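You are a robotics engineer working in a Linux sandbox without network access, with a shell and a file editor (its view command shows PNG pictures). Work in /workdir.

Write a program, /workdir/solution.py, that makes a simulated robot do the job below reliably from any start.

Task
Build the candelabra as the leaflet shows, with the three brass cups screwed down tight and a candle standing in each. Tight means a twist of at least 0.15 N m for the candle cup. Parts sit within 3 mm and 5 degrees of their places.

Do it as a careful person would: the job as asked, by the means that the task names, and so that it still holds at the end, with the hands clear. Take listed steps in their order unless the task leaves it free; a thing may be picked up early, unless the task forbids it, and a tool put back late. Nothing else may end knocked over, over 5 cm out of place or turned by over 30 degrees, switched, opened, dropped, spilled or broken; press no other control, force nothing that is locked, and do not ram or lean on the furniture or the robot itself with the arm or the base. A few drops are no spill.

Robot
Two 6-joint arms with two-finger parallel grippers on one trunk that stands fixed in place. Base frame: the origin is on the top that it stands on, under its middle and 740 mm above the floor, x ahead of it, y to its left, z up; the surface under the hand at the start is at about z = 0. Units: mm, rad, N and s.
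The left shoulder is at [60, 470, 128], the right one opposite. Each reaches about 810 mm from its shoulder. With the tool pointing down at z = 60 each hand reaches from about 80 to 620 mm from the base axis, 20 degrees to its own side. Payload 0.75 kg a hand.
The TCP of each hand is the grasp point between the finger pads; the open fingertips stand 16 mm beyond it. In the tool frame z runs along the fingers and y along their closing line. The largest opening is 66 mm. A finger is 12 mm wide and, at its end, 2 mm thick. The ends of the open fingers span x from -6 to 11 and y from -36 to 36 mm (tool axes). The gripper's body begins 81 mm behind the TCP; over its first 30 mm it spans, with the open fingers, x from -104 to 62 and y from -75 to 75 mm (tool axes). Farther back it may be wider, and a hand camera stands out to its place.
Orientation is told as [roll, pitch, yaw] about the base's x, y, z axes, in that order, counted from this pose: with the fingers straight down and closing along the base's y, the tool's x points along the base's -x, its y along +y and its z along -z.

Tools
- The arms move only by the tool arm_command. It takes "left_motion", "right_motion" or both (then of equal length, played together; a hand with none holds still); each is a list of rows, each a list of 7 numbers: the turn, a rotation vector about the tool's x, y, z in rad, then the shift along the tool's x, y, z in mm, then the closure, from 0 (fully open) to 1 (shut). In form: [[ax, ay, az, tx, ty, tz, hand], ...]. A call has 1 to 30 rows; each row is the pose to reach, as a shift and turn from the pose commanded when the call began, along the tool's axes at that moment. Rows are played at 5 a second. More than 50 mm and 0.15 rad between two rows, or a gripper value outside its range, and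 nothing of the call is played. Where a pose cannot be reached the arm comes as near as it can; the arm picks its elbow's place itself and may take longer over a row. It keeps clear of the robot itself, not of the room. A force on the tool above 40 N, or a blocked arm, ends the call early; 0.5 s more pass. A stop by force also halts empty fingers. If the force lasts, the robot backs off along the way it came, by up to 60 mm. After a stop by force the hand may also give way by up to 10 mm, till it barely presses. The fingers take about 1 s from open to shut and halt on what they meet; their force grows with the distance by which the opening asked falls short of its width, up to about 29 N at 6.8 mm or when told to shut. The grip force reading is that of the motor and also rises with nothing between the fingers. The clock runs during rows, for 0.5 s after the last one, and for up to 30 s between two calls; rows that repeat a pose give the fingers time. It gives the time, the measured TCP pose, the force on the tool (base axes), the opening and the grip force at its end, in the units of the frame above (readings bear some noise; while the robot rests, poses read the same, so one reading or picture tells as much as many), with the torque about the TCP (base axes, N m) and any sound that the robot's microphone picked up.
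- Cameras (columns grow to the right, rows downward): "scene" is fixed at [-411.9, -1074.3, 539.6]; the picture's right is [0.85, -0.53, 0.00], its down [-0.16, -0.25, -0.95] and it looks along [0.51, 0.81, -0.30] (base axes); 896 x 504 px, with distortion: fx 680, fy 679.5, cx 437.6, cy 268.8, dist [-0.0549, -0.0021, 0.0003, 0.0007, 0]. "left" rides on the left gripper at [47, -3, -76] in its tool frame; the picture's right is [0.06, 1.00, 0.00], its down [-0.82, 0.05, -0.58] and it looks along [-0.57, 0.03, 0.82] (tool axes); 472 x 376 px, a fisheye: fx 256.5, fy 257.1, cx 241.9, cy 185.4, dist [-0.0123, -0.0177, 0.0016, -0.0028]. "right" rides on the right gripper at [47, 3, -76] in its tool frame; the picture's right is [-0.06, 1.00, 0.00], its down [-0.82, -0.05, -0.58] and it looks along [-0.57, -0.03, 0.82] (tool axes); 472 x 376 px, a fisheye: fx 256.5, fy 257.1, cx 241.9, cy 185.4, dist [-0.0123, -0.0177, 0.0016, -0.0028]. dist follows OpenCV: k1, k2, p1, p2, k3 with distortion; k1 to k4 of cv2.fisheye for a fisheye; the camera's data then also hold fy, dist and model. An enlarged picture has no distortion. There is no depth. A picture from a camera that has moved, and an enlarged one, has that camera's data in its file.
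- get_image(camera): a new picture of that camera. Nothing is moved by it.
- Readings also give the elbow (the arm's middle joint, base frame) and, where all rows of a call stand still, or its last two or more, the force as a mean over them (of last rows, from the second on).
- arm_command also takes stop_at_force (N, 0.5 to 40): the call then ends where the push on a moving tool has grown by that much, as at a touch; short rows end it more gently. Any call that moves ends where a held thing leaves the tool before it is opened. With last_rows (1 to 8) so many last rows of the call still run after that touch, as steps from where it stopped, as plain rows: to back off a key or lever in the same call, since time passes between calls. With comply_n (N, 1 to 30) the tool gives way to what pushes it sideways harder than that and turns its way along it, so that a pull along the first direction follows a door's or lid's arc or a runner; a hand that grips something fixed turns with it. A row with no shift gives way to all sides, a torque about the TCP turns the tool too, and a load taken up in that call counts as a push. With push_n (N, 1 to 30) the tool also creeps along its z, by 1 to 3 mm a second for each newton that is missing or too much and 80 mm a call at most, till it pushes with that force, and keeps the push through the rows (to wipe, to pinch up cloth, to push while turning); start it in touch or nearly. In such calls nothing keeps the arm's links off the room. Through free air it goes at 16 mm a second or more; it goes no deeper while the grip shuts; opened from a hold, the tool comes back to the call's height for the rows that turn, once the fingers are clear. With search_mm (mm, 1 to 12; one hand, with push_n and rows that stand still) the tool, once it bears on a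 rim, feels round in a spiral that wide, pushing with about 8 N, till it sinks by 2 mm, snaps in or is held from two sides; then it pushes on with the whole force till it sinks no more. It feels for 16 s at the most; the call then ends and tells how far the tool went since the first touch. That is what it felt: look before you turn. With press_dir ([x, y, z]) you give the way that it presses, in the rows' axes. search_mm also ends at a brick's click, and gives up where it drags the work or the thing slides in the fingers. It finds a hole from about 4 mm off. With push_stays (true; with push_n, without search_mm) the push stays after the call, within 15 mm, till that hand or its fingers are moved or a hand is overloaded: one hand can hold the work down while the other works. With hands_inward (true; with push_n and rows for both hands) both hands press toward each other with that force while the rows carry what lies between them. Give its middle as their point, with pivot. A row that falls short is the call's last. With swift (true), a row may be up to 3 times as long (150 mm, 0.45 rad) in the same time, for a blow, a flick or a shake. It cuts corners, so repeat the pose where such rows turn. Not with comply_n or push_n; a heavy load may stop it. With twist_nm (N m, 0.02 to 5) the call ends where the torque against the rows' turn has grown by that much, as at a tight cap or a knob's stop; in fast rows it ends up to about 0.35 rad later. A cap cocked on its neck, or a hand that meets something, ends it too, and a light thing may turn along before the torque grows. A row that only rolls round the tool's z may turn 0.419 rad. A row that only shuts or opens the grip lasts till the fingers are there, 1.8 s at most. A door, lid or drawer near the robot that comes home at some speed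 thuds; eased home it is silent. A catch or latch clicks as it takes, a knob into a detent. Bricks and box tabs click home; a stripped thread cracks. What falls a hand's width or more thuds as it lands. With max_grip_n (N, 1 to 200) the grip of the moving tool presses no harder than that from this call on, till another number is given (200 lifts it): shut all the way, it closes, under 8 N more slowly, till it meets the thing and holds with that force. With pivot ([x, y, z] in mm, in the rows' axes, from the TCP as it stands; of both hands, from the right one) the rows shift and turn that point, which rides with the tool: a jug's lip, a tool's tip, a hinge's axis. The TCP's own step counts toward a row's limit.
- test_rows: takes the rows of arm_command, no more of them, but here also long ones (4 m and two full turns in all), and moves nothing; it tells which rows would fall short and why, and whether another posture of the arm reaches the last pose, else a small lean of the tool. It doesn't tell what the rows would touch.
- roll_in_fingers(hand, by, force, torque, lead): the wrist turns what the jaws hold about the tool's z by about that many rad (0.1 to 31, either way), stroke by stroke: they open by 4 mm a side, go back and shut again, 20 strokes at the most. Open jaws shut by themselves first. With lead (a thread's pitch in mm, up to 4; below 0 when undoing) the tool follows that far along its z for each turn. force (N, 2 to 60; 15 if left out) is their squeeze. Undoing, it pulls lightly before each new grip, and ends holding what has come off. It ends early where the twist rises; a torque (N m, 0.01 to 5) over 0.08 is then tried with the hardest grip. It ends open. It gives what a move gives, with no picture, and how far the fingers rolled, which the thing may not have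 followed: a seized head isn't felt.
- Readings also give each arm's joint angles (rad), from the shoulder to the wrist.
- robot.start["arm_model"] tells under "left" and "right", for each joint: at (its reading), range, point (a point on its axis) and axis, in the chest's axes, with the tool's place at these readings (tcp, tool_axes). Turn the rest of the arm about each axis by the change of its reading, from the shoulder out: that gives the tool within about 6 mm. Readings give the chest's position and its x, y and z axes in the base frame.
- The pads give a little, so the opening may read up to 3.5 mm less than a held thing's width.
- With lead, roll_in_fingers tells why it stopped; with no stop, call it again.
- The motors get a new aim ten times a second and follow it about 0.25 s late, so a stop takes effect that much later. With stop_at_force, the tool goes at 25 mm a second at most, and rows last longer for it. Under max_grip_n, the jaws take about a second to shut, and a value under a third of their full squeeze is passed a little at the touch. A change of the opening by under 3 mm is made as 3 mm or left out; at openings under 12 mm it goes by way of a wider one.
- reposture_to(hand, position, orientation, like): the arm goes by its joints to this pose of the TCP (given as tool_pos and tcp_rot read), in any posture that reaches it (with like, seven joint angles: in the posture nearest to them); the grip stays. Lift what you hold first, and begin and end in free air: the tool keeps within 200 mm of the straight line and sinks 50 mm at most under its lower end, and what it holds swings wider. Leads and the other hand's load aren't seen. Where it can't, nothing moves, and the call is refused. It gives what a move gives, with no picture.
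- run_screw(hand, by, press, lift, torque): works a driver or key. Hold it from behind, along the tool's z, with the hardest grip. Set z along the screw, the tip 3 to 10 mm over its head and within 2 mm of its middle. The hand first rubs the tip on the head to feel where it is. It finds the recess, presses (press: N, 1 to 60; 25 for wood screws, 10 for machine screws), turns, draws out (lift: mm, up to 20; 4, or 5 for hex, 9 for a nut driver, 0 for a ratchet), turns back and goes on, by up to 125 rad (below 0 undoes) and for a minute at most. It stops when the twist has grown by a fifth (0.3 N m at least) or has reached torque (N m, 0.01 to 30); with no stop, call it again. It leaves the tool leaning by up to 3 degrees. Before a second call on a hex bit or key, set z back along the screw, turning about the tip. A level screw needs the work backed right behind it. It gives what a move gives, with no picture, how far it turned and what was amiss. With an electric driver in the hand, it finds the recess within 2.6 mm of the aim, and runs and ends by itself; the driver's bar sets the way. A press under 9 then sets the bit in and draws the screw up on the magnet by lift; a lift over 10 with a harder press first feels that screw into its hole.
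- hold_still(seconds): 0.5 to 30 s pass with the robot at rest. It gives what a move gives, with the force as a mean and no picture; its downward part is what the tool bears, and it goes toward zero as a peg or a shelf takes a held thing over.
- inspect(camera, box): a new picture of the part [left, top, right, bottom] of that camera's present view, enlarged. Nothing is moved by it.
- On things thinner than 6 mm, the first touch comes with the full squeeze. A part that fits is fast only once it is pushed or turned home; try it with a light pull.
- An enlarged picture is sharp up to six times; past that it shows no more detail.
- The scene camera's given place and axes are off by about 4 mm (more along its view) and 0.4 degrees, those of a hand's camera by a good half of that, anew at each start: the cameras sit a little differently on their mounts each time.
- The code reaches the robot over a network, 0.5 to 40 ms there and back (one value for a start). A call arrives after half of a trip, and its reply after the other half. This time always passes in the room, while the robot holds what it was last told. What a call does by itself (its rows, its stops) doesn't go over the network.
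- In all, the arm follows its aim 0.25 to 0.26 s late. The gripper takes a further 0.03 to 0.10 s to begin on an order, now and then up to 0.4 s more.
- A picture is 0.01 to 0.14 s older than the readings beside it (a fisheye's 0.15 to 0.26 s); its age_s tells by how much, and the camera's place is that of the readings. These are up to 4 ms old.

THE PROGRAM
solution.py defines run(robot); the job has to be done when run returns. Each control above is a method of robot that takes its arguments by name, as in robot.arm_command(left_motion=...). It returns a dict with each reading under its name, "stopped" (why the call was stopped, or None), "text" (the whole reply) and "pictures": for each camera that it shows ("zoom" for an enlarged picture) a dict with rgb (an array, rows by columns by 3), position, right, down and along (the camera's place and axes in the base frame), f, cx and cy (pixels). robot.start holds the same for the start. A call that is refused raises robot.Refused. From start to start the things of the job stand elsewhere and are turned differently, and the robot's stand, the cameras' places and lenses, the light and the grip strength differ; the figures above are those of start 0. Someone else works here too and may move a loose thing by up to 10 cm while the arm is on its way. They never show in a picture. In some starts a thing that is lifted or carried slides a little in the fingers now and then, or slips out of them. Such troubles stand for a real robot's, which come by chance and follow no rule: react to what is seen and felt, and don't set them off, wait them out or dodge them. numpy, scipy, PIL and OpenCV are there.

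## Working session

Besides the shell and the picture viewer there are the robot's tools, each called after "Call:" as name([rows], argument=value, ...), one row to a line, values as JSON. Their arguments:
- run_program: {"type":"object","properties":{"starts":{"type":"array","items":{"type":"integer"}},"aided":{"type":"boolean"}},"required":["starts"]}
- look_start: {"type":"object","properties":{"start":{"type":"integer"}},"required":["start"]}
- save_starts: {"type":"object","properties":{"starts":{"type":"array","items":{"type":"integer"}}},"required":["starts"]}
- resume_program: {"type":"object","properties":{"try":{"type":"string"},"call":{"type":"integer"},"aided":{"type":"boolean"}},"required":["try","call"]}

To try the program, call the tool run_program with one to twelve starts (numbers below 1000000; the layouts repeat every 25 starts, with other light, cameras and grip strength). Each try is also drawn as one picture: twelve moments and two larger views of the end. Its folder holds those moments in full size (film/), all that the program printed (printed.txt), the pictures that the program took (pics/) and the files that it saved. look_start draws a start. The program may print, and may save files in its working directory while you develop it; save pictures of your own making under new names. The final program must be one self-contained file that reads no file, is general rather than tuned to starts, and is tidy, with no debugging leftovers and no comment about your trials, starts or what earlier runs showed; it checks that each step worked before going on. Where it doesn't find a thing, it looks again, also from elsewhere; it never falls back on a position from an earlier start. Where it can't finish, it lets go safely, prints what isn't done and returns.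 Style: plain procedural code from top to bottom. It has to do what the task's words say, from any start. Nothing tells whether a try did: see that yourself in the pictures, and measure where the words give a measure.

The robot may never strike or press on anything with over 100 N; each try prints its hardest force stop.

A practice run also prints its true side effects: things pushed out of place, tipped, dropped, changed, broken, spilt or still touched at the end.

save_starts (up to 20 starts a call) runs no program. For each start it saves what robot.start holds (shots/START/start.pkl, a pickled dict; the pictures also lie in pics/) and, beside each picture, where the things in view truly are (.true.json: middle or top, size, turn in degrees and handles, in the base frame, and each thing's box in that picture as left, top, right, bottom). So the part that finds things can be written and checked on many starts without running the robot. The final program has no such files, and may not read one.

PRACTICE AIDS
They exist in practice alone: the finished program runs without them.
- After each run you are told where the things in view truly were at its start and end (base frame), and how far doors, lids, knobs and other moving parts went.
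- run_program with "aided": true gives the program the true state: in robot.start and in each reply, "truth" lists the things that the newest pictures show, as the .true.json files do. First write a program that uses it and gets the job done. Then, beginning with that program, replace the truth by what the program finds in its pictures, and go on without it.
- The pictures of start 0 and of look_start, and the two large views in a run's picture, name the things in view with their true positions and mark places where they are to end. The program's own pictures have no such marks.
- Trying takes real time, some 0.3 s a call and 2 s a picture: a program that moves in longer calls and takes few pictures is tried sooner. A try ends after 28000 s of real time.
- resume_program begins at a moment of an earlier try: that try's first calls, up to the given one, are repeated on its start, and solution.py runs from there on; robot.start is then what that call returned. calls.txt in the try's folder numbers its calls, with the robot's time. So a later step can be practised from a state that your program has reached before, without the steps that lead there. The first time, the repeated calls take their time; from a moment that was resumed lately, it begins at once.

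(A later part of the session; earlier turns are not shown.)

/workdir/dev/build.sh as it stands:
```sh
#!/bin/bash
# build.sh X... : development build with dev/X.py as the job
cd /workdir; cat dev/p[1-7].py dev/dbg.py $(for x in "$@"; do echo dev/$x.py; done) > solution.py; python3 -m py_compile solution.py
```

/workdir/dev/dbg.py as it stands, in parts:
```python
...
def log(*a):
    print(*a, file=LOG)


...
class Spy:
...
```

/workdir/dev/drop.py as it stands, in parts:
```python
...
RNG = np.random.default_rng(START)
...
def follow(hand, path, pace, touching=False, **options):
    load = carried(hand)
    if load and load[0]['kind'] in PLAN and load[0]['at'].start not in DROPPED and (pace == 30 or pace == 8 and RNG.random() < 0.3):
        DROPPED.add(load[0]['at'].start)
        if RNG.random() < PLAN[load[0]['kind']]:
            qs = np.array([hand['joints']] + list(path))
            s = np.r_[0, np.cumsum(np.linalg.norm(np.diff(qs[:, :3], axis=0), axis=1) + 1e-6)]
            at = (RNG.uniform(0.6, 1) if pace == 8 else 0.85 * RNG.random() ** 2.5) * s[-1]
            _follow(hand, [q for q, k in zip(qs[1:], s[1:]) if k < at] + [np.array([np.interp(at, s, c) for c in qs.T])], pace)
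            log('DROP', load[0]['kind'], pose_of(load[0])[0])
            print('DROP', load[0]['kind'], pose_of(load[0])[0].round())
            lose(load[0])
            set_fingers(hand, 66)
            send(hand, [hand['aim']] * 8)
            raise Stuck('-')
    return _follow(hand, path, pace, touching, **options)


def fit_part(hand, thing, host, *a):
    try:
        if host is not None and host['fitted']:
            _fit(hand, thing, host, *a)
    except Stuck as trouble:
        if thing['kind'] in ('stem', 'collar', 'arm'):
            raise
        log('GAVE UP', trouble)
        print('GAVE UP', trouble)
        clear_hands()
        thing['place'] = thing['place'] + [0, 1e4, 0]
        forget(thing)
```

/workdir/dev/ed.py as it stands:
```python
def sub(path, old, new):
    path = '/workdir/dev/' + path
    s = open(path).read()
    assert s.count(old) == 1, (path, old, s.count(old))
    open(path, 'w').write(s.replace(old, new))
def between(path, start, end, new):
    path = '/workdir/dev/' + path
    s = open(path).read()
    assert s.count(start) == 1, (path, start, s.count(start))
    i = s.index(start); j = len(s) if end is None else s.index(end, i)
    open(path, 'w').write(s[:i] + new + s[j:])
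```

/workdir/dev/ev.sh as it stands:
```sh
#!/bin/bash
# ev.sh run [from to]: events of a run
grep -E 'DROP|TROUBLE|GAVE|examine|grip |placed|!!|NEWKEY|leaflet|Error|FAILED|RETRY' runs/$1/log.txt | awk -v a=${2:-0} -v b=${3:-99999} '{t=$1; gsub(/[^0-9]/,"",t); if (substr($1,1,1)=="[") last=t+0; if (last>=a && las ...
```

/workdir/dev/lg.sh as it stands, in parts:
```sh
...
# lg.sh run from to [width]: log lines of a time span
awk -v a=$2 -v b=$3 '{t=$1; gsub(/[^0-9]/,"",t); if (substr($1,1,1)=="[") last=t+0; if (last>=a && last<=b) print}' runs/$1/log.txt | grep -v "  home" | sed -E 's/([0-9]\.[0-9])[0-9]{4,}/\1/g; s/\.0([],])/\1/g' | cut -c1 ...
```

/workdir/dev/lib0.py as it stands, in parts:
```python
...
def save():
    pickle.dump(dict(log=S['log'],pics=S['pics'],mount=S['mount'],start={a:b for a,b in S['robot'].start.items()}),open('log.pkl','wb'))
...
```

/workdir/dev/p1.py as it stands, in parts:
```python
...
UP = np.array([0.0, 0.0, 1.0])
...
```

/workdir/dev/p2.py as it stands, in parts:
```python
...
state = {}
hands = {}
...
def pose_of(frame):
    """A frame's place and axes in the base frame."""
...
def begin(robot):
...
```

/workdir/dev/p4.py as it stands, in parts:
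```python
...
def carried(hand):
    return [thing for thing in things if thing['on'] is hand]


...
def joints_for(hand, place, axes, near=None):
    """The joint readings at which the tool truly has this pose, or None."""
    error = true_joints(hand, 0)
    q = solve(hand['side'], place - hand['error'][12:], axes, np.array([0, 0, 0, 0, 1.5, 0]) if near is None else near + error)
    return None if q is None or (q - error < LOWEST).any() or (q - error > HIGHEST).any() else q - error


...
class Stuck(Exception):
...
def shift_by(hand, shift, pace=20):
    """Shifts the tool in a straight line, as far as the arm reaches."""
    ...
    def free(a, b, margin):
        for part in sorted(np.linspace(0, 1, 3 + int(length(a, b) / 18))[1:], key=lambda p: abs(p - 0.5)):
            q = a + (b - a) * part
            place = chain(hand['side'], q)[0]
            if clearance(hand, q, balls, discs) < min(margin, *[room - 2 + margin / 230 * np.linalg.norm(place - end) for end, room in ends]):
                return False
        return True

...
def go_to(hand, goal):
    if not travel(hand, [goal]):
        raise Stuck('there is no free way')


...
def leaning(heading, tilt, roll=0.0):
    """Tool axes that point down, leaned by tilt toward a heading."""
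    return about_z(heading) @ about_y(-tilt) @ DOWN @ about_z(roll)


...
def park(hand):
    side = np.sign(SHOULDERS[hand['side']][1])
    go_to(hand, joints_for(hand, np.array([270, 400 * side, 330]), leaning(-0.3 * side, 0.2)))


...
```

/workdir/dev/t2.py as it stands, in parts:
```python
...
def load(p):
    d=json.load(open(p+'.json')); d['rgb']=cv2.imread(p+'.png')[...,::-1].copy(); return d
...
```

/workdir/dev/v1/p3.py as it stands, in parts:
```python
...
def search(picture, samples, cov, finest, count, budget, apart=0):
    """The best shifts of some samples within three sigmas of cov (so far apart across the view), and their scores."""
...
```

```bash
cd /workdir; grep -h NEWKEY runs/033_*/log.txt | sort | uniq -c; cat > dev/x6.py <<'EOF'


def run(robot):
    begin(Spy(robot))
    left = hands['left']
    for hand in hands.values():
        shift_by(hand, UP * (320 - pose_of(hand)[0][2]))
    park(hands['right'])
    go_to(left, joints_for(left, np.array([300, 370, 340]), leaning(0, 0.9)))
    time.sleep(0.6)
    r = state['robot'].get_image(camera='left')
    box = [t for t in r['truth'] if t['name'] == 'leaflet'][0]['box']
    p = state['robot'].inspect(camera='left', box=[float(b) for b in box])['pictures']['zoom']
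    cv2.imwrite('leaf.png', p['rgb'][::-1, ::-1, ::-1])
EOF
python3 - <<'EOF'
import json,glob
f=glob.glob('/workdir/shots/0/pics/*scene.true.json')[0]
d=json.load(open(f)); d=d if isinstance(d,list) else d.get('things',d); print([t for t in d if t['name']=='leaflet'])
EOF
bash dev/build.sh x6
```

```text
[{'name': 'leaflet', 'centre': [441.0, 364.0, 133.0], 'size': [420.0, 193.0, 265.0], 'yaw': -90.0, 'tilt': 0, 'foot_top_z': [0.0, 265.0], 'box': [359, 163, 491, 308]}]
```

Call:
run_program(starts=[1,6,9,13,17,21], aided=true)

```text
start 1: the program crashed; ended at 12 s after 5 calls; force stops 0; side effects: none; picture: runs/034_start1/film.png
truly, at the start (base frame, mm): candelabra foot middle [298.0, 180.0, 83.0], turned -75.0 degrees; china stem middle [245.0, -200.0, 50.0], turned 180.0 degrees; brass collar middle [261.0, -255.0, 19.0], turned -178.0 degrees; brass arm middle [320.0, -260.0, 42.0], turned -90.0 degrees; drip pan middle [269.0, 472.0, 19.0], turned -174.0 degrees; dinner candle middle [415.0, -235.0, 78.0], turned 180.0 degrees; drip pan middle [248.0, 400.0, 19.0], turned 180.0 degrees; dinner candle middle [415.0, -295.0, 78.0], turned 180.0 degrees; drip pan middle [248.0, 315.0, 19.0], turned 180.0 degrees; dinner candle middle [415.0, -355.0, 78.0], turned 180.0 degrees; candle cup middle [332.0, 485.0, 30.0], turned 180.0 degrees; candle cup middle [332.0, 400.0, 30.0], turned 180.0 degrees; candle cup middle [332.0, 315.0, 30.0], turned 180.0 degrees; leaflet middle [571.0, 378.0, 133.0], turned -109.0 degrees
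truly, at the end (base frame, mm): candelabra foot middle [298.0, 180.0, 83.0], turned -75.0 degrees; china stem middle [245.0, -200.0, 50.0], turned 180.0 degrees; brass collar middle [261.0, -255.0, 19.0], turned -178.0 degrees; brass arm middle [320.0, -260.0, 42.0], turned -90.0 degrees; drip pan middle [269.0, 472.0, 19.0], turned -174.0 degrees; dinner candle middle [415.0, -235.0, 78.0], turned 180.0 degrees; drip pan middle [248.0, 400.0, 19.0], turned 180.0 degrees; dinner candle middle [415.0, -295.0, 78.0], turned 180.0 degrees; drip pan middle [248.0, 315.0, 19.0], turned 180.0 degrees; dinner candle middle [415.0, -355.0, 78.0], turned 180.0 degrees; candle cup middle [332.0, 485.0, 30.0], turned 180.0 degrees; candle cup middle [332.0, 400.0, 30.0], turned 180.0 degrees; candle cup middle [332.0, 315.0, 30.0], turned 180.0 degrees; leaflet middle [571.0, 378.0, 133.0], turned -109.0 degrees
Traceback (most recent call last):
  File "solution.py", line 2092, in run
    box = [t for t in r['truth'] if t['name'] == 'leaflet'][0]['box']
          ~~~~~~~~~~~~~~~~~~~~~~~~~~~~~~~~~~~~~~~~~~~~~~~~~~~~^^^^^^^
KeyError: 'box'

start 6: the program crashed; ended at 11 s after 5 calls; force stops 0; side effects: none; picture: runs/034_start6/film.png
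truly, at the start (base frame, mm): candelabra foot middle [246.0, 92.0, 83.0], turned -109.0 degrees; china stem middle [245.0, -250.0, 50.0], turned 180.0 degrees; brass collar middle [275.0, -328.0, 19.0], turned 174.0 degrees; brass arm middle [320.0, -310.0, 42.0], turned -90.0 degrees; drip pan middle [248.0, 435.0, 19.0], turned 180.0 degrees; dinner candle middle [415.0, -285.0, 78.0], turned 180.0 degrees; drip pan middle [248.0, 350.0, 19.0], turned 180.0 degrees; dinner candle middle [415.0, -345.0, 78.0], turned 180.0 degrees; drip pan middle [273.0, 266.0, 19.0], turned -178.0 degrees; dinner candle middle [415.0, -405.0, 78.0], turned 180.0 degrees; candle cup middle [332.0, 435.0, 30.0], turned 180.0 degrees; candle cup middle [332.0, 350.0, 30.0], turned 180.0 degrees; candle cup middle [332.0, 265.0, 30.0], turned 180.0 degrees; leaflet middle [655.0, 305.0, 133.0], turned -93.0 degrees
truly, at the end (base frame, mm): candelabra foot middle [246.0, 92.0, 83.0], turned -109.0 degrees; china stem middle [245.0, -250.0, 50.0], turned 180.0 degrees; brass collar middle [275.0, -328.0, 19.0], turned 174.0 degrees; brass arm middle [320.0, -310.0, 42.0], turned -90.0 degrees; drip pan middle [248.0, 435.0, 19.0], turned 180.0 degrees; dinner candle middle [415.0, -285.0, 78.0], turned 180.0 degrees; drip pan middle [248.0, 350.0, 19.0], turned 180.0 degrees; dinner candle middle [415.0, -345.0, 78.0], turned 180.0 degrees; drip pan middle [273.0, 266.0, 19.0], turned -178.0 degrees; dinner candle middle [415.0, -405.0, 78.0], turned 180.0 degrees; candle cup middle [332.0, 435.0, 30.0], turned 180.0 degrees; candle cup middle [332.0, 350.0, 30.0], turned 180.0 degrees; candle cup middle [332.0, 265.0, 30.0], turned 180.0 degrees; leaflet middle [655.0, 305.0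, 133.0], turned -93.0 degrees
Traceback (most recent call last):
  File "solution.py", line 2092, in run
    box = [t for t in r['truth'] if t['name'] == 'leaflet'][0]['box']
          ~~~~~~~~~~~~~~~~~~~~~~~~~~~~~~~~~~~~~~~~~~~~~~~~~~~~^^^^^^^
KeyError: 'box'

start 9: the program crashed; ended at 11 s after 5 calls; force stops 0; side effects: none; picture: runs/034_start9/film.png
truly, at the start (base frame, mm): candelabra foot middle [276.0, 135.0, 83.0], turned -90.0 degrees; china stem middle [245.0, -250.0, 50.0], turned 180.0 degrees; brass collar middle [258.0, -346.0, 19.0], turned 178.0 degrees; brass arm middle [320.0, -310.0, 42.0], turned -90.0 degrees; drip pan middle [248.0, 435.0, 19.0], turned 180.0 degrees; dinner candle middle [415.0, -285.0, 78.0], turned 180.0 degrees; drip pan middle [248.0, 350.0, 19.0], turned 180.0 degrees; dinner candle middle [415.0, -345.0, 78.0], turned 180.0 degrees; drip pan middle [273.0, 259.0, 19.0], turned 175.0 degrees; dinner candle middle [415.0, -405.0, 78.0], turned 180.0 degrees; candle cup middle [332.0, 435.0, 30.0], turned 180.0 degrees; candle cup middle [332.0, 350.0, 30.0], turned 180.0 degrees; candle cup middle [332.0, 265.0, 30.0], turned 180.0 degrees; leaflet middle [622.0, 244.0, 133.0], turned -86.0 degrees
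truly, at the end (base frame, mm): candelabra foot middle [276.0, 135.0, 83.0], turned -90.0 degrees; china stem middle [245.0, -250.0, 50.0], turned 180.0 degrees; brass collar middle [258.0, -346.0, 19.0], turned 178.0 degrees; brass arm middle [320.0, -310.0, 42.0], turned -90.0 degrees; drip pan middle [248.0, 435.0, 19.0], turned 180.0 degrees; dinner candle middle [415.0, -285.0, 78.0], turned 180.0 degrees; drip pan middle [248.0, 350.0, 19.0], turned 180.0 degrees; dinner candle middle [415.0, -345.0, 78.0], turned 180.0 degrees; drip pan middle [273.0, 259.0, 19.0], turned 175.0 degrees; dinner candle middle [415.0, -405.0, 78.0], turned 180.0 degrees; candle cup middle [332.0, 435.0, 30.0], turned 180.0 degrees; candle cup middle [332.0, 350.0, 30.0], turned 180.0 degrees; candle cup middle [332.0, 265.0, 30.0], turned 180.0 degrees; leaflet middle [622.0, 244.0, 133.0], turned -86.0 degrees; jar medallion middle [210.0, 650.0, 16.0], turned -90.0 degrees
Traceback (most recent call last):
  File "solution.py", line 2092, in run
    box = [t for t in r['truth'] if t['name'] == 'leaflet'][0]['box']
          ~~~~~~~~~~~~~~~~~~~~~~~~~~~~~~~~~~~~~~~~~~~~~~~~~~~~^^^^^^^
KeyError: 'box'

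start 13: the program crashed; ended at 11 s after 5 calls; force stops 0; side effects: none; picture: runs/034_start13/film.png
truly, at the start (base frame, mm): candelabra foot middle [284.0, 79.0, 83.0], turned -64.0 degrees; china stem middle [245.0, -250.0, 50.0], turned 180.0 degrees; brass collar middle [257.0, -321.0, 19.0], turned -152.0 degrees; brass arm middle [320.0, -310.0, 42.0], turned -90.0 degrees; drip pan middle [275.0, 433.0, 19.0], turned -179.0 degrees; dinner candle middle [415.0, -285.0, 78.0], turned 180.0 degrees; drip pan middle [248.0, 350.0, 19.0], turned 180.0 degrees; dinner candle middle [415.0, -345.0, 78.0], turned 180.0 degrees; drip pan middle [271.0, 258.0, 19.0], turned -175.0 degrees; dinner candle middle [415.0, -405.0, 78.0], turned 180.0 degrees; candle cup middle [332.0, 435.0, 30.0], turned 180.0 degrees; candle cup middle [332.0, 350.0, 30.0], turned 180.0 degrees; candle cup middle [332.0, 265.0, 30.0], turned 180.0 degrees; leaflet middle [612.0, 296.0, 133.0], turned -84.0 degrees
truly, at the end (base frame, mm): candelabra foot middle [284.0, 79.0, 83.0], turned -64.0 degrees; china stem middle [245.0, -250.0, 50.0], turned 180.0 degrees; brass collar middle [257.0, -321.0, 19.0], turned -152.0 degrees; brass arm middle [320.0, -310.0, 42.0], turned -90.0 degrees; drip pan middle [275.0, 433.0, 19.0], turned -179.0 degrees; dinner candle middle [415.0, -285.0, 78.0], turned 180.0 degrees; drip pan middle [248.0, 350.0, 19.0], turned 180.0 degrees; dinner candle middle [415.0, -345.0, 78.0], turned 180.0 degrees; drip pan middle [271.0, 258.0, 19.0], turned -175.0 degrees; dinner candle middle [415.0, -405.0, 78.0], turned 180.0 degrees; candle cup middle [332.0, 435.0, 30.0], turned 180.0 degrees; candle cup middle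 [332.0, 350.0, 30.0], turned 180.0 degrees; candle cup middle [332.0, 265.0, 30.0], turned 180.0 degrees; leaflet middle [612.0, 296.0, 133.0], turned -84.0 degrees
Traceback (most recent call last):
  File "solution.py", line 2092, in run
    box = [t for t in r['truth'] if t['name'] == 'leaflet'][0]['box']
          ~~~~~~~~~~~~~~~~~~~~~~~~~~~~~~~~~~~~~~~~~~~~~~~~~~~~^^^^^^^
KeyError: 'box'

start 17: the program crashed; ended at 12 s after 5 calls; force stops 0; side effects: none; picture: runs/034_start17/film.png
truly, at the start (base frame, mm): candelabra foot middle [207.0, 119.0, 83.0], turned -96.0 degrees; china stem middle [195.0, -200.0, 50.0], turned 180.0 degrees; brass collar middle [211.0, -328.0, 19.0], turned 168.0 degrees; brass arm middle [270.0, -260.0, 42.0], turned -90.0 degrees; drip pan middle [198.0, 485.0, 19.0], turned 180.0 degrees; dinner candle middle [365.0, -235.0, 78.0], turned 180.0 degrees; drip pan middle [198.0, 400.0, 19.0], turned 180.0 degrees; dinner candle middle [365.0, -295.0, 78.0], turned 180.0 degrees; drip pan middle [198.0, 315.0, 19.0], turned 180.0 degrees; dinner candle middle [365.0, -355.0, 78.0], turned 180.0 degrees; candle cup middle [282.0, 485.0, 30.0], turned 180.0 degrees; candle cup middle [282.0, 400.0, 30.0], turned 180.0 degrees; candle cup middle [282.0, 315.0, 30.0], turned 180.0 degrees; leaflet middle [559.0, 374.0, 133.0], turned -106.0 degrees
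truly, at the end (base frame, mm): candelabra foot middle [207.0, 119.0, 83.0], turned -96.0 degrees; china stem middle [195.0, -200.0, 50.0], turned 180.0 degrees; brass collar middle [211.0, -328.0, 19.0], turned 168.0 degrees; brass arm middle [270.0, -260.0, 42.0], turned -90.0 degrees; drip pan middle [198.0, 485.0, 19.0], turned 180.0 degrees; dinner candle middle [365.0, -235.0, 78.0], turned 180.0 degrees; drip pan middle [198.0, 400.0, 19.0], turned 180.0 degrees; dinner candle middle [365.0, -295.0, 78.0], turned 180.0 degrees; drip pan middle [198.0, 315.0, 19.0], turned 180.0 degrees; dinner candle middle [365.0, -355.0, 78.0], turned 180.0 degrees; candle cup middle [282.0, 485.0, 30.0], turned 180.0 degrees; candle cup middle [282.0, 400.0, 30.0], turned 180.0 degrees; candle cup middle [282.0, 315.0, 30.0], turned 180.0 degrees; leaflet middle [559.0, 374.0, 133.0], turned -106.0 degrees
Traceback (most recent call last):
  File "solution.py", line 2092, in run
    box = [t for t in r['truth'] if t['name'] == 'leaflet'][0]['box']
          ~~~~~~~~~~~~~~~~~~~~~~~~~~~~~~~~~~~~~~~~~~~~~~~~~~~~^^^^^^^
KeyError: 'box'

start 21: the program crashed; ended at 11 s after 5 calls; force stops 0; side effects: none; picture: runs/034_start21/film.png
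truly, at the start (base frame, mm): candelabra foot middle [243.0, 82.0, 83.0], turned -87.0 degrees; china stem middle [245.0, -250.0, 50.0], turned 180.0 degrees; brass collar middle [257.0, -378.0, 19.0], turned 155.0 degrees; brass arm middle [320.0, -310.0, 42.0], turned -90.0 degrees; drip pan middle [248.0, 435.0, 19.0], turned 180.0 degrees; dinner candle middle [415.0, -285.0, 78.0], turned 180.0 degrees; drip pan middle [271.0, 362.0, 19.0], turned -176.0 degrees; dinner candle middle [415.0, -345.0, 78.0], turned 180.0 degrees; drip pan middle [248.0, 265.0, 19.0], turned 180.0 degrees; dinner candle middle [415.0, -405.0, 78.0], turned 180.0 degrees; candle cup middle [332.0, 435.0, 30.0], turned 180.0 degrees; candle cup middle [332.0, 350.0, 30.0], turned 180.0 degrees; candle cup middle [332.0, 265.0, 30.0], turned 180.0 degrees; leaflet middle [642.0, 240.0, 133.0], turned -86.0 degrees
truly, at the end (base frame, mm): candelabra foot middle [243.0, 82.0, 83.0], turned -87.0 degrees; china stem middle [245.0, -250.0, 50.0], turned 180.0 degrees; brass collar middle [257.0, -378.0, 19.0], turned 155.0 degrees; brass arm middle [320.0, -310.0, 42.0], turned -90.0 degrees; drip pan middle [248.0, 435.0, 19.0], turned 180.0 degrees; dinner candle middle [415.0, -285.0, 78.0], turned 180.0 degrees; drip pan middle [271.0, 362.0, 19.0], turned -176.0 degrees; dinner candle middle [415.0, -345.0, 78.0], turned 180.0 degrees; drip pan middle [248.0, 265.0, 19.0], turned 180.0 degrees; dinner candle middle [415.0, -405.0, 78.0], turned 180.0 degrees; candle cup middle [332.0, 435.0, 30.0], turned 180.0 degrees; candle cup middle [332.0, 350.0, 30.0], turned 180.0 degrees; candle cup middle [332.0, 265.0, 30.0], turned 180.0 degrees; jar medallion middle [210.0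, 650.0, 16.0], turned -90.0 degrees; leaflet middle [642.0, 240.0, 133.0], turned -86.0 degrees
Traceback (most recent call last):
  File "solution.py", line 2092, in run
    box = [t for t in r['truth'] if t['name'] == 'leaflet'][0]['box']
          ~~~~~~~~~~~~~~~~~~~~~~~~~~~~~~~~~~~~~~~~~~~~~~~~~~~~^^^^^^^
KeyError: 'box'
```

```bash
cd /workdir; ls runs/034_start1/pics; python3 - <<'EOF'
from PIL import Image
import glob
c=Image.new('RGB',(1416,752))
for k,s in enumerate((1,6,9,13,17,21)):
    f=sorted(glob.glob(f'/workdir/runs/034_start{s}/pics/*left*.png'))[-1]
    c.paste(Image.open(f).rotate(180),(k%3*472,k//3*376))
c.save('/workdir/dev/a.png')
EOF
```

```text
000_left.json
000_left.png
000_right.json
000_right.png
000_scene.json
000_scene.png
006_left.json
006_left.png
```

View /workdir/dev/a.png

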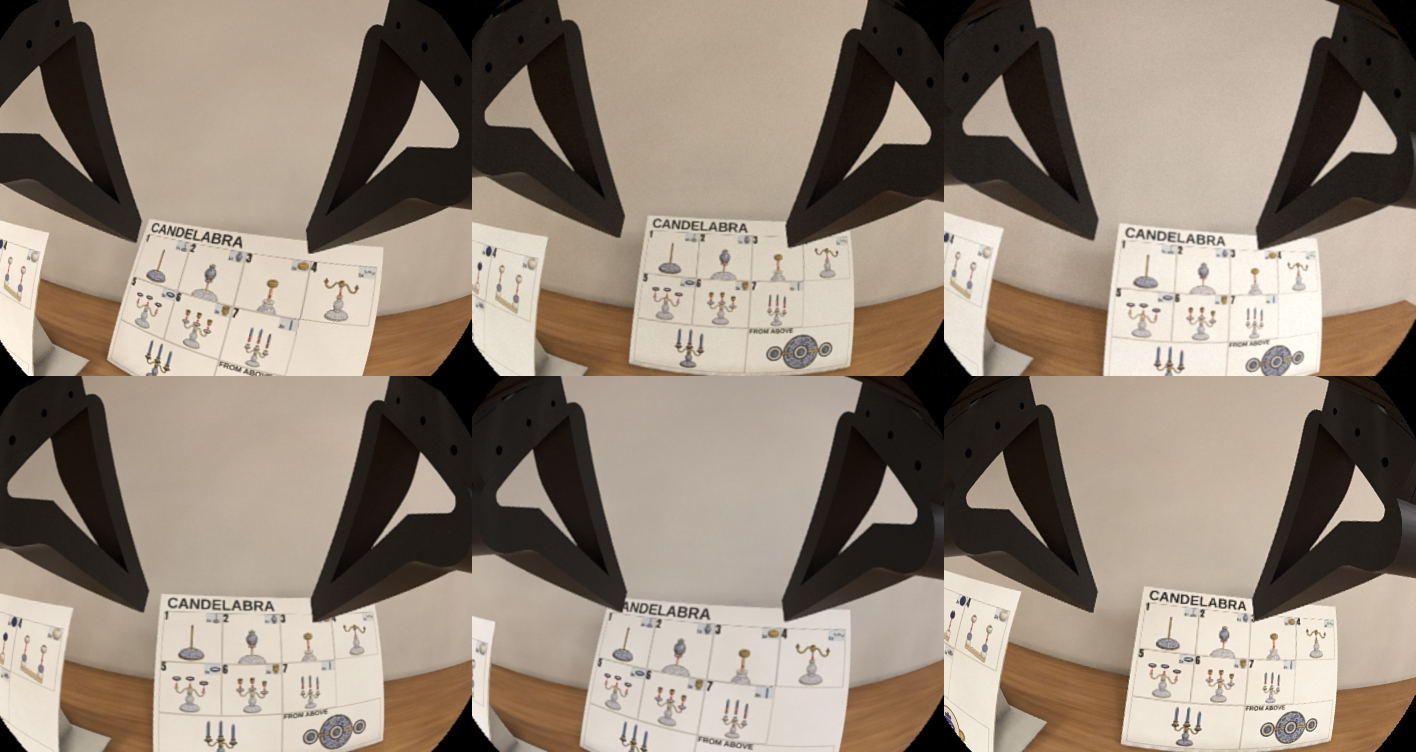

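View /workdir/runs/033_start46/film.png

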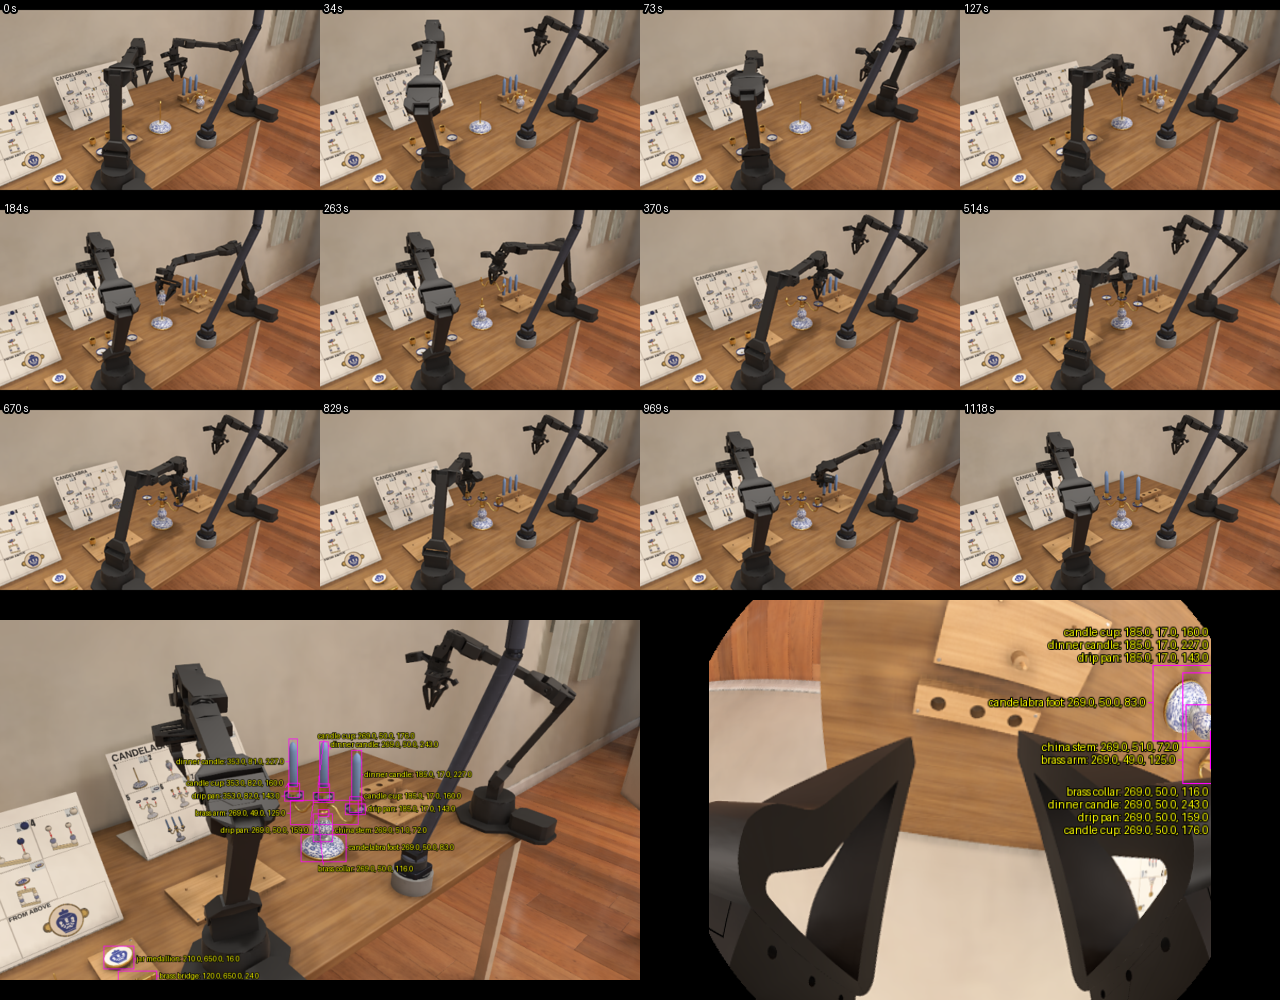

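```bash
cd /workdir; python3 - <<'EOF'
import re,glob,numpy as np
for f in sorted(glob.glob('runs/033_*/log.txt'))+sorted(glob.glob('runs/028_*/log.txt')):
    L=open(f).read().split('\n'); free=[];prev=None; fin=[]; run=[]
    for l in L:
        m=re.search(r'rolled q5 (\S+).* tw(\S+) gap(\S+) grip(\S+)',l)
        if m:
            q,t=float(m[1]),float(m[2]); g=float(m[4])
            if prev is not None and 0.08<q-prev<3 and t<0.11: free.append(t)
            run.append((q,t)); prev=q
        if 'felt' in l:
            fin.append(l.split()[2]+'/'+l.split()[4])
    print(f[5:16],len(free),np.mean(free).round(3),np.std(free).round(3),'grip',g,fin)
EOF
grep -B16 felt runs/033_start58/log.txt | cut -c1-150 | tail -17
```

```text
033_start46 161 0.046 0.021 grip 31.8 ['0.258/12', '0.284/6', '0.281/5']
033_start47 164 0.041 0.022 grip 32.8 ['0.271/11', '0.285/2', '0.305/5']
033_start48 165 0.039 0.022 grip 29.8 ['0.276/8', '0.276/10', '0.288/3']
033_start49 247 0.039 0.021 grip 25.2 ['0.206/12', '0.305/3', '0.285/2', '0.296/4']
033_start50 203 0.046 0.021 grip 23.3 ['0.304/10', '0.274/2', '0.304/12']
033_start51 204 0.037 0.021 grip 33.6 ['0.234/12', '0.304/3', '0.279/1', '0.306/2']
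033_start53 240 0.045 0.021 grip 29.1 ['0.274/6', '0.274/5', '0.277/3']
033_start56 242 0.039 0.021 grip 33.2 ['0.314/10', '0.293/3', '0.317/3']
033_start58 218 0.038 0.022 grip 21.2 ['0.277/9', '0.283/11', '0.293/1']
033_start59 164 0.038 0.022 grip 33.2 ['0.320/6', '0.279/3', '0.293/4']
028_start1/ 165 0.038 0.022 grip 21.8 ['0.279/8', '0.240/9', '0.314/4']
028_start30 164 0.044 0.022 grip 33.1 ['0.305/8', '0.280/2', '0.297/2']
028_start31 241 0.038 0.021 grip 23.1 ['0.296/9', '0.295/4', '0.295/4']
028_start34 243 0.038 0.023 grip 20.8 ['0.299/8', '0.304/6', '0.303/3']
028_start36 203 0.037 0.022 grip 32.7 ['0.276/9', '0.280/2', '0.275/2']
028_start39 207 0.039 0.029 grip 33.1 ['0.303/12', '0.284/3', '0.410/2']
028_start4/ 202 0.042 0.022 grip 21.6 ['0.202/12', '0.297/3', '0.298/2', '0.278/9']
028_start41 202 0.04 0.021 grip 33.4 ['0.267/12', '0.309/4', '0.284/3']
028_start43 241 0.045 0.022 grip 29.3 ['0.273/12', '0.270/4', '0.283/3']
028_start7/ 202 0.04 0.021 grip 32.9 ['0.263/12', '0.316/3', '0.305/8']
[1031] rolled q5 0.25 tcp[351.8  79.9 172.6] aim-read[-0.7 -1.9  4.3] F[1.7, -2.3, 8.3] tw0.03 gap28.6 grip21.1
[1032] rolled q5 0.37 tcp[351.8  79.7 172.6] aim-read[-0.7 -1.7  4.3] F[-7.0, 11.7, -0.1] tw0.04 gap28.6 grip21.3
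[1032] rolled q5 0.49 tcp[352.   79.7 172.5] aim-read[-0.9 -1.7  4.3] F[-2.3, 2.1, 4.0] tw0.05 gap28.6 grip21.4
[1033] rolled q5 0.61 tcp[352.2  79.8 172.5] aim-read[-1.1 -1.8  4.3] F[-0.6, 1.6, 3.9] tw0.02 gap28.6 grip20.9
[1034] rolled q5 0.73 tcp[352.3  79.8 172.5] aim-read[-1.2 -1.8  4.3] F[-0.7, 1.3, 4.3] tw0.04 gap28.6 grip20.6
[1034] rolled q5 0.85 tcp[352.7  79.6 172.7] aim-read[-1.6 -1.6  4.1] F[0.2, 0.8, 4.6] tw0.07 gap28.6 grip21.0
[1035] rolled q5 0.97 tcp[352.9  79.5 172.7] aim-read[-1.8 -1.5  4. ] F[0.1, 1.2, 2.8] tw0.04 gap28.6 grip21.1
[1036] rolled q5 1.09 tcp[353.1  79.5 172.6] aim-read[-2.  -1.5  4.1] F[0.5, 1.4, 3.4] tw0.01 gap28.6 grip21.4
[1037] rolled q5 1.21 tcp[353.2  79.4 172.6] aim-read[-2.1 -1.3  4.1] F[-0.3, 1.5, 4.3] tw0.04 gap28.6 grip21.0
[1037] rolled q5 1.33 tcp[353.4  79.6 172.5] aim-read[-2.3 -1.5  4.2] F[1.4, -0.5, 4.4] tw0.05 gap28.6 grip20.8
[1038] rolled q5 1.45 tcp[353.5  79.5 172.4] aim-read[-2.4 -1.4  4.1] F[0.0, 1.0, 4.4] tw0.01 gap28.6 grip20.7
[1039] rolled q5 1.57 tcp[353.7  79.4 172.4] aim-read[-2.6 -1.3  4.2] F[1.9, -0.6, 4.5] tw0.00 gap28.6 grip20.4
[1040] rolled q5 1.69 tcp[353.8  79.2 172.4] aim-read[-2.7 -1.1  4.2] F[3.1, -1.8, 5.3] tw0.06 gap28.6 grip21.0
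[1040] rolled q5 1.80 tcp[353.9  79.1 172.3] aim-read[-2.8 -1.   4.2] F[1.5, -1.2, 4.6] tw0.09 gap28.6 grip20.9
[1043] rolled q5 1.91 tcp[353.8  79.  172.1] aim-read[-2.7 -0.9  4.4] F[2.1, -1.3, 6.2] tw0.27 gap28.6 grip21.1
[1045] rolled q5 1.94 tcp[353.8  79.  172.2] aim-read[-2.7 -0.9  4.3] F[-4.4, 7.6, 0.0] tw0.33 gap28.6 grip21.2
[1046] felt 0.293 in 1 steps, drift 0.1, gap 28.6 28.6
```

```bash
cd /workdir; python3 - <<'EOF'
import sys; sys.path.insert(0,'/workdir/dev')
from ed import *
sub('drop.py', "0.85 * RNG.random() ** 2.5", "0.7 * RNG.random() ** 2")
sub('drop.py', """        if thing['kind'] in ('stem', 'collar', 'arm'):
            raise
""", """        if thing['kind'] in ('stem', 'collar', 'arm') or any(carried(h) for h in hands.values()):
            raise
""")
EOF
bash dev/build.sh x1 plan drop
```

```text
(no output)
```

Call:
run_program(starts=[6,8,9,11], aided=true)

```text
start 6: the program ran to its end; ended at 2167 s after 1581 calls; force stops 0; side effects: none; picture: runs/035_start6/film.png
truly, at the start (base frame, mm): candelabra foot middle [246.0, 92.0, 83.0], turned -109.0 degrees; china stem middle [245.0, -250.0, 50.0], turned 180.0 degrees; brass collar middle [275.0, -328.0, 19.0], turned 174.0 degrees; brass arm middle [320.0, -310.0, 42.0], turned -90.0 degrees; drip pan middle [248.0, 435.0, 19.0], turned 180.0 degrees; dinner candle middle [415.0, -285.0, 78.0], turned 180.0 degrees; drip pan middle [248.0, 350.0, 19.0], turned 180.0 degrees; dinner candle middle [415.0, -345.0, 78.0], turned 180.0 degrees; drip pan middle [273.0, 266.0, 19.0], turned -178.0 degrees; dinner candle middle [415.0, -405.0, 78.0], turned 180.0 degrees; candle cup middle [332.0, 435.0, 30.0], turned 180.0 degrees; candle cup middle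 [332.0, 350.0, 30.0], turned 180.0 degrees; candle cup middle [332.0, 265.0, 30.0], turned 180.0 degrees; leaflet middle [655.0, 305.0, 133.0], turned -93.0 degrees
truly, at the end (base frame, mm): candelabra foot middle [269.0, 40.0, 83.0], turned -102.0 degrees; china stem middle [269.0, 40.0, 72.0], turned -115.0 degrees; brass collar middle [269.0, 41.0, 116.0], turned -117.0 degrees; brass arm middle [269.0, 40.0, 125.0], turned 21.0 degrees; drip pan middle [352.0, 73.0, 143.0], turned -85.0 degrees; dinner candle middle [353.0, 73.0, 227.0], turned -77.0 degrees; drip pan middle [186.0, 8.0, 143.0], turned 89.0 degrees; dinner candle middle [269.0, 40.0, 243.0], turned -46.0 degrees; drip pan middle [269.0, 40.0, 159.0], turned 166.0 degrees; dinner candle middle [184.0, 8.0, 227.0], turned -124.0 degrees; candle cup middle [353.0, 72.0, 160.0], turned -111.0 degrees; candle cup middle [185.0, 8.0, 160.0], turned -109.0 degrees; candle cup middle [269.0, 40.0, 176.0], turned 138.0 degrees; jar medallion middle [210.0, 650.0, 16.0], turned -90.0 degrees
DROP foot [238. 102.  31.]
Setback: -
Setback: the foot is not where it was expected
DROP stem [ 248. -157.   85.]
Setback: -
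DROP collar [ 302. -221.  147.]
Setback: -
DROP arm [ 316. -313.   71.]
Setback: -
DROP pan [242. 437.  43.]
Setback: -
Setback: the pan slipped out of the fingers
DROP cup [328. 266.  53.]
Setback: -
DROP cup [325. 353.  44.]
Setback: -
DROP cup [431. 320. 266.]
Setback: -
DROP candle [ 413. -286.   36.]
Setback: -
Setback: the place of the candle is out of reach
DROP candle [ 357. -108.  149.]
Setback: -
DROP candle [285. -98. 168.]
Setback: -
Setback: the candle slipped out of the fingers
DONE

start 8: the program ran to its end; ended at 2548 s after 1666 calls; force stops 3, the hardest at 42 N; side effects: none; picture: runs/035_start8/film.png
truly, at the start (base frame, mm): candelabra foot middle [314.0, 151.0, 83.0], turned -119.0 degrees; china stem middle [245.0, -200.0, 50.0], turned 180.0 degrees; brass collar middle [267.0, -316.0, 19.0], turned -174.0 degrees; brass arm middle [320.0, -260.0, 42.0], turned -90.0 degrees; drip pan middle [270.0, 472.0, 19.0], turned 179.0 degrees; dinner candle middle [415.0, -235.0, 78.0], turned 180.0 degrees; drip pan middle [272.0, 384.0, 19.0], turned -175.0 degrees; dinner candle middle [415.0, -295.0, 78.0], turned 180.0 degrees; drip pan middle [248.0, 315.0, 19.0], turned 180.0 degrees; dinner candle middle [415.0, -355.0, 78.0], turned 180.0 degrees; candle cup middle [332.0, 485.0, 30.0], turned 180.0 degrees; candle cup middle [332.0, 400.0, 30.0], turned 180.0 degrees; candle cup middle [332.0, 315.0, 30.0], turned 180.0 degrees; leaflet middle [617.0, 386.0, 133.0], turned -100.0 degrees
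truly, at the end (base frame, mm): 
DROP stem [285. -92. 114.]
Setback: -
DROP collar [ 263. -308.   89.]
Setback: -
DROP arm [ 313. -263.   60.]
Setback: -
DROP pan [245. 306.  34.]
Setback: -
DROP pan [271. 375.  77.]
Setback: -
Setback: there is no room to grip the pan
Setback: there is no room to grip the pan
Setback: there is no room to grip the pan
Setback: there is no room to grip the pan
Setback: there is no room to grip the pan
Setback: there is no room to grip the pan
GAVE UP the pan could not be fitted
Setback: the hand does not get to the pan
Setback: the hand does not get to the pan
Setback: the hand does not get to the pan
DROP cup [330. 388.  39.]
Setback: -
DROP cup [332. 473.  40.]
Setback: -
DROP candle [ 395. -179.   53.]
Setback: -
DROP candle [ 405. -295.   42.]
Setback: -
DROP candle [ 405. -326.   52.]
Setback: -
DONE

start 9: the program ran to its end; ended at 1503 s after 1174 calls; force stops 0; side effects: none; picture: runs/035_start9/film.png
truly, at the start (base frame, mm): candelabra foot middle [276.0, 135.0, 83.0], turned -90.0 degrees; china stem middle [245.0, -250.0, 50.0], turned 180.0 degrees; brass collar middle [258.0, -346.0, 19.0], turned 178.0 degrees; brass arm middle [320.0, -310.0, 42.0], turned -90.0 degrees; drip pan middle [248.0, 435.0, 19.0], turned 180.0 degrees; dinner candle middle [415.0, -285.0, 78.0], turned 180.0 degrees; drip pan middle [248.0, 350.0, 19.0], turned 180.0 degrees; dinner candle middle [415.0, -345.0, 78.0], turned 180.0 degrees; drip pan middle [273.0, 259.0, 19.0], turned 175.0 degrees; dinner candle middle [415.0, -405.0, 78.0], turned 180.0 degrees; candle cup middle [332.0, 435.0, 30.0], turned 180.0 degrees; candle cup middle [332.0, 350.0, 30.0], turned 180.0 degrees; candle cup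 middle [332.0, 265.0, 30.0], turned 180.0 degrees; leaflet middle [622.0, 244.0, 133.0], turned -86.0 degrees
truly, at the end (base frame, mm): candelabra foot middle [259.0, 46.0, 83.0], turned -130.0 degrees; china stem middle [259.0, 46.0, 72.0], turned 95.0 degrees; brass collar middle [259.0, 46.0, 116.0], turned -95.0 degrees; brass arm middle [260.0, 46.0, 125.0], turned 17.0 degrees; drip pan middle [345.0, 73.0, 143.0], turned 107.0 degrees; dinner candle middle [346.0, 73.0, 227.0], turned -63.0 degrees; drip pan middle [173.0, 20.0, 143.0], turned 73.0 degrees; dinner candle middle [259.0, 46.0, 243.0], turned -81.0 degrees; drip pan middle [260.0, 46.0, 159.0], turned 51.0 degrees; dinner candle middle [173.0, 20.0, 227.0], turned -24.0 degrees; candle cup middle [346.0, 73.0, 160.0], turned -178.0 degrees; candle cup middle [174.0, 20.0, 160.0], turned -138.0 degrees; candle cup middle [259.0, 46.0, 176.0], turned -152.0 degrees; jar medallion middle [210.0, 650.0, 16.0], turned -90.0 degrees
DROP foot [279. 138.  58.]
Setback: -
DROP stem [ 295. -111.  129.]
Setback: -
DROP collar [ 261. -349.   46.]
Setback: -
DROP arm [ 322. -315.   72.]
Setback: -
DROP candle [355. -93. 160.]
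Setback: -
DROP candle [ 419. -411.   36.]
Setback: -
DONE

start 11: the program ran to its end; ended at 1763 s after 1313 calls; force stops 0; side effects: none; picture: runs/035_start11/film.png
truly, at the start (base frame, mm): candelabra foot middle [244.0, 145.0, 83.0], turned -66.0 degrees; china stem middle [195.0, -200.0, 50.0], turned 180.0 degrees; brass collar middle [225.0, -277.0, 19.0], turned -170.0 degrees; brass arm middle [270.0, -260.0, 42.0], turned -90.0 degrees; drip pan middle [198.0, 485.0, 19.0], turned 180.0 degrees; dinner candle middle [365.0, -235.0, 78.0], turned 180.0 degrees; drip pan middle [198.0, 400.0, 19.0], turned 180.0 degrees; dinner candle middle [365.0, -295.0, 78.0], turned 180.0 degrees; drip pan middle [198.0, 315.0, 19.0], turned 180.0 degrees; dinner candle middle [365.0, -355.0, 78.0], turned 180.0 degrees; candle cup middle [282.0, 485.0, 30.0], turned 180.0 degrees; candle cup middle [282.0, 400.0, 30.0], turned 180.0 degrees; candle cup middle [282.0, 315.0, 30.0], turned 180.0 degrees; leaflet middle [543.0, 374.0, 133.0], turned -107.0 degrees
truly, at the end (base frame, mm): candelabra foot middle [254.0, 32.0, 83.0], turned -56.0 degrees; china stem middle [254.0, 31.0, 72.0], turned 164.0 degrees; brass collar middle [254.0, 32.0, 116.0], turned -95.0 degrees; brass arm middle [255.0, 32.0, 125.0], turned -158.0 degrees; drip pan middle [338.0, 66.0, 143.0], turned -7.0 degrees; dinner candle middle [338.0, 66.0, 227.0], turned -42.0 degrees; drip pan middle [172.0, -2.0, 143.0], turned 44.0 degrees; dinner candle middle [254.0, 32.0, 243.0], turned -55.0 degrees; drip pan middle [254.0, 32.0, 159.0], turned -142.0 degrees; dinner candle middle [171.0, -1.0, 227.0], turned 154.0 degrees; candle cup middle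 [338.0, 66.0, 160.0], turned -35.0 degrees; candle cup middle [171.0, -2.0, 160.0], turned 159.0 degrees; candle cup middle [254.0, 32.0, 176.0], turned 137.0 degrees; leaflet middle [543.0, 374.0, 133.0], turned -107.0 degrees
DROP foot [244. 157.  19.]
Setback: -
DROP stem [ 197. -196.   45.]
Setback: -
DROP collar [ 227. -273.   44.]
Setback: -
DROP arm [ 296. -203.  104.]
Setback: -
Setback: the hand does not get to the arm
DROP pan [192. 317.  43.]
Setback: -
DROP cup [280. 404.  40.]
Setback: -
DROP cup [297. 487.  63.]
Setback: -
DROP candle [ 367. -292.   32.]
Setback: -
DONE
```

```bash
cd /workdir; grep -n "DROP pan\|GAVE" runs/035_start8/log.txt; bash dev/ev.sh 035_start8 560 1450 120 | head -50
```

```text
394:DROP pan [244.7 305.6  33.6]
476:DROP pan [271.4 375.1  77.2]
1041:GAVE UP the pan could not be fitted
[577] TROUBLE -
[590] examine pan 0.87 at [256. 413.  12.] [0. 0. 1.]
[594] examine pan 0.37 at [140. 489.  12.] [0. 0. 1.]
[612] examine pan 0.77 at [259. 411.  12.] [0. 0. 1.]
[617] examine pan 0.40 at [139. 496.  12.] [0. 0. 1.]
[634] examine pan 0.79 at [257. 413.  28.] [0. 0. 1.]
[638] examine pan 0.46 at [362. 661.  13.] [0. 0. 1.]
[659] examine pan 0.66 at [255. 412.  28.] [0. 0. 1.]
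[672] examine pan 0.80 at [256. 409.  28.] [0. 0. 1.]
[676] examine pan 0.41 at [519. 308.  13.] [0. 0. 1.]
[697] examine pan 0.78 at [258. 410.  12.] [0. 0. 1.]
[703] examine pan 0.43 at [141. 497.  12.] [0. 0. 1.]
[720] examine pan 0.52 at [367. 761.  14.] [0. 0. 1.]
[724] examine pan 0.47 at [505. 642.  12.] [0. 0. 1.]
[743] examine pan 0.44 at [509. 223.  12.] [0. 0. 1.]
[758] examine pan 1.07 at [216. 694.  12.] [0. 0. 1.]
[763] examine pan 0.42 at [255. 423.  28.] [0. 0. 1.]
[784] grip pan q2 cost inf None
[800] TROUBLE there is no room to grip the pan
[814] examine pan 0.80 at [257. 413.  12.] [0. 0. 1.]
[818] examine pan 0.42 at [138. 495.  12.] [0. 0. 1.]
[836] examine pan 0.78 at [259. 412.  13.] [0. 0. 1.]
[840] examine pan 0.41 at [139. 496.  -3.] [0. 0. 1.]
[858] examine pan 1.08 at [213. 694.  13.] [0. 0. 1.]
[862] examine pan 0.75 at [258. 413.  28.] [0. 0. 1.]
[881] examine pan 0.74 at [257. 415.  28.] [0. 0. 1.]
[898] grip pan q2 cost inf None
[916] TROUBLE there is no room to grip the pan
[930] examine pan 0.81 at [257. 413.  12.] [0. 0. 1.]
[934] examine pan 0.42 at [139. 495.  12.] [0. 0. 1.]
[953] examine pan 0.78 at [259. 412.  13.] [0. 0. 1.]
[957] examine pan 0.42 at [140. 496.  12.] [0. 0. 1.]
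[975] examine pan 1.08 at [216. 696.  13.] [0. 0. 1.]
[979] examine pan 0.75 at [258. 414.  28.] [0. 0. 1.]
[1001] grip pan q2 cost inf None
[1018] TROUBLE there is no room to grip the pan
[1033] examine pan 0.82 at [260. 415.  13.] [ 0.  0. -1.]
[1049] grip pan q2 cost inf None
[1067] TROUBLE there is no room to grip the pan
[1081] examine pan 0.79 at [257. 414.  12.] [0. 0. 1.]
[1085] examine pan 0.41 at [138. 497.  12.] [0. 0. 1.]
[1104] examine pan 0.77 at [259. 412.  13.] [0. 0. 1.]
[1108] examine pan 0.41 at [140. 496.  12.] [0. 0. 1.]
[1125] examine pan 1.07 at [216. 694.  13.] [0. 0. 1.]
[1129] examine pan 0.74 at [260. 413.  12.] [0. 0. 1.]
[1152] grip pan q2 cost inf None
[1169] TROUBLE there is no room to grip the pan
[1184] examine pan 0.80 at [258. 412.  12.] [0. 0. 1.]
[1188] examine pan 0.41 at [139. 493.  12.] [0. 0. 1.]
[1206] examine pan 0.78 at [260. 411.  13.] [0. 0. 1.]
```

```bash
cd /workdir; for p in "pan slipped" "out of reach" "candle slipped"; do echo "## $p"; grep -B12 "TROUBLE.*$p" runs/035_start6/log.txt | grep -v "  home" | sed -E 's/([0-9]\.[0-9])[0-9]{4,}/\1/g; s/\.0([],])/\1/g' | cut -c1-150 | tail -8; done
```

```text
## pan slipped
[650]  see#220 l pan ok q0.90 s0 sh1.0 mv[ 0.1  0.  -0.5][0. 0. 0.] d124 err[-4.7  0.6 -0.6] true[248, 436, 19] tilt0/0 yaw178.0
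[652]  see#221 l pan ok q0.88 s1 sh1.0 mv[ 0.1 -0.3 -0.3][0. 0. 0.] d100 err[-4.8  0.7 -0.4] true[248, 436, 19] tilt0/0 yaw178.0
[655] gap 50.9 24.8
[655]  see#222 l pan ok q0.88 s1 sh1.0 mv[1.7 1.5 0.9][-0.  0.  0.] d100 err[-6.4  1.  -0.2] true[249, 436, 19] tilt0/0 yaw177.0
[655] hold [-1.2  0.7 -1.2] [ 0.1 -0.  -0.6]
[658] !! stopped in row 5 (left hand): the held thing left the tool; the commanded pose is now the measured one | 
[658] TROUBLE the pan slipped out of the fingers
## out of reach
[1676]  see#430 r candle NO q0.19 s0 sh0.8 mv[-0.2  0.   0.2][-0.2 -0.  -0.1] d87 err[-1.8  1.5 23.2] true[352, 70, 258] tilt31/1 yaw-73.0
[1676]  see#431 r candle NO q0.23 s1 sh0.8 mv[-0.1 -0.2 -0.7][-2.5  0.  -0.4] d86 err[-1.8  1.5 23.3] true[352, 70, 258] tilt31/1 yaw-73.0
[1676]  see#432 r candle NO q0.34 s1 sh0.7 mv[ 0.8  1.3 -1.3][-12.3   0.4  -0.4] d86 err[-1.8  1.5 23.3] true[352, 70, 258] tilt31/1 yaw-73.0
[1676]  see#433 r candle ok q0.86 s3 sh0.7 mv[ -1.1 -21.8   3.1][-30.7   1.8   2.1] d91 err[-1.7  1.6 23.3] true[352, 70, 258] tilt31/1 yaw-73.0
[1676]  see#434 r foot NO err[-2.  -0.   0.3] true[269, 40, 83] tilt0/0 yaw-102.0
[1676]  see#435 r arm NO err[-2.5 -0.7  0.1] true[269, 41, 125] tilt0/0 yaw21.0
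[1676]  see#436 r cup ok q0.89 s4 sh0.9 mv[ 0.2  1.4 -2.9][-0.2  0.   0.1] d144 err[-2.3  0.1  1.7] true[353, 72, 160] tilt0/0 yaw-111.0
[1676] TROUBLE the place of the candle is out of reach
## candle slipped
[1995]  see#540 r candle ok q0.83 s0 sh1.0 mv[-0.1  0.3 -0. ][ 0.3 -0.  -0.1] d98 err[-2.3 -0.5  0.4] true[362, -66, 11] tilt90/89 yaw-68.0
[1995] hold [-0.5 -0.7 -0.9] [-0.2  0.3 -0.1]
[1997]  see#541 r candle ok q0.84 s0 sh1.0 mv[ 0.  -0.1 -0.1][ 0.1 -0.   0. ] d98 err[-2.2 -0.4  0.2] true[362, -66, 44] tilt90/89 yaw-68.0
[1997] hold [-0.4 -0.7 -1. ] [-0.2  0.4 -0.1]
[1997] way 28 2 [33, 26]
NEWKEY {'heard': 'thud'}
[2001] !! stopped in row 10 (right hand): the held thing left the tool; the commanded pose is now the measured one | 
[2001] TROUBLE the candle slipped out of the fingers
```

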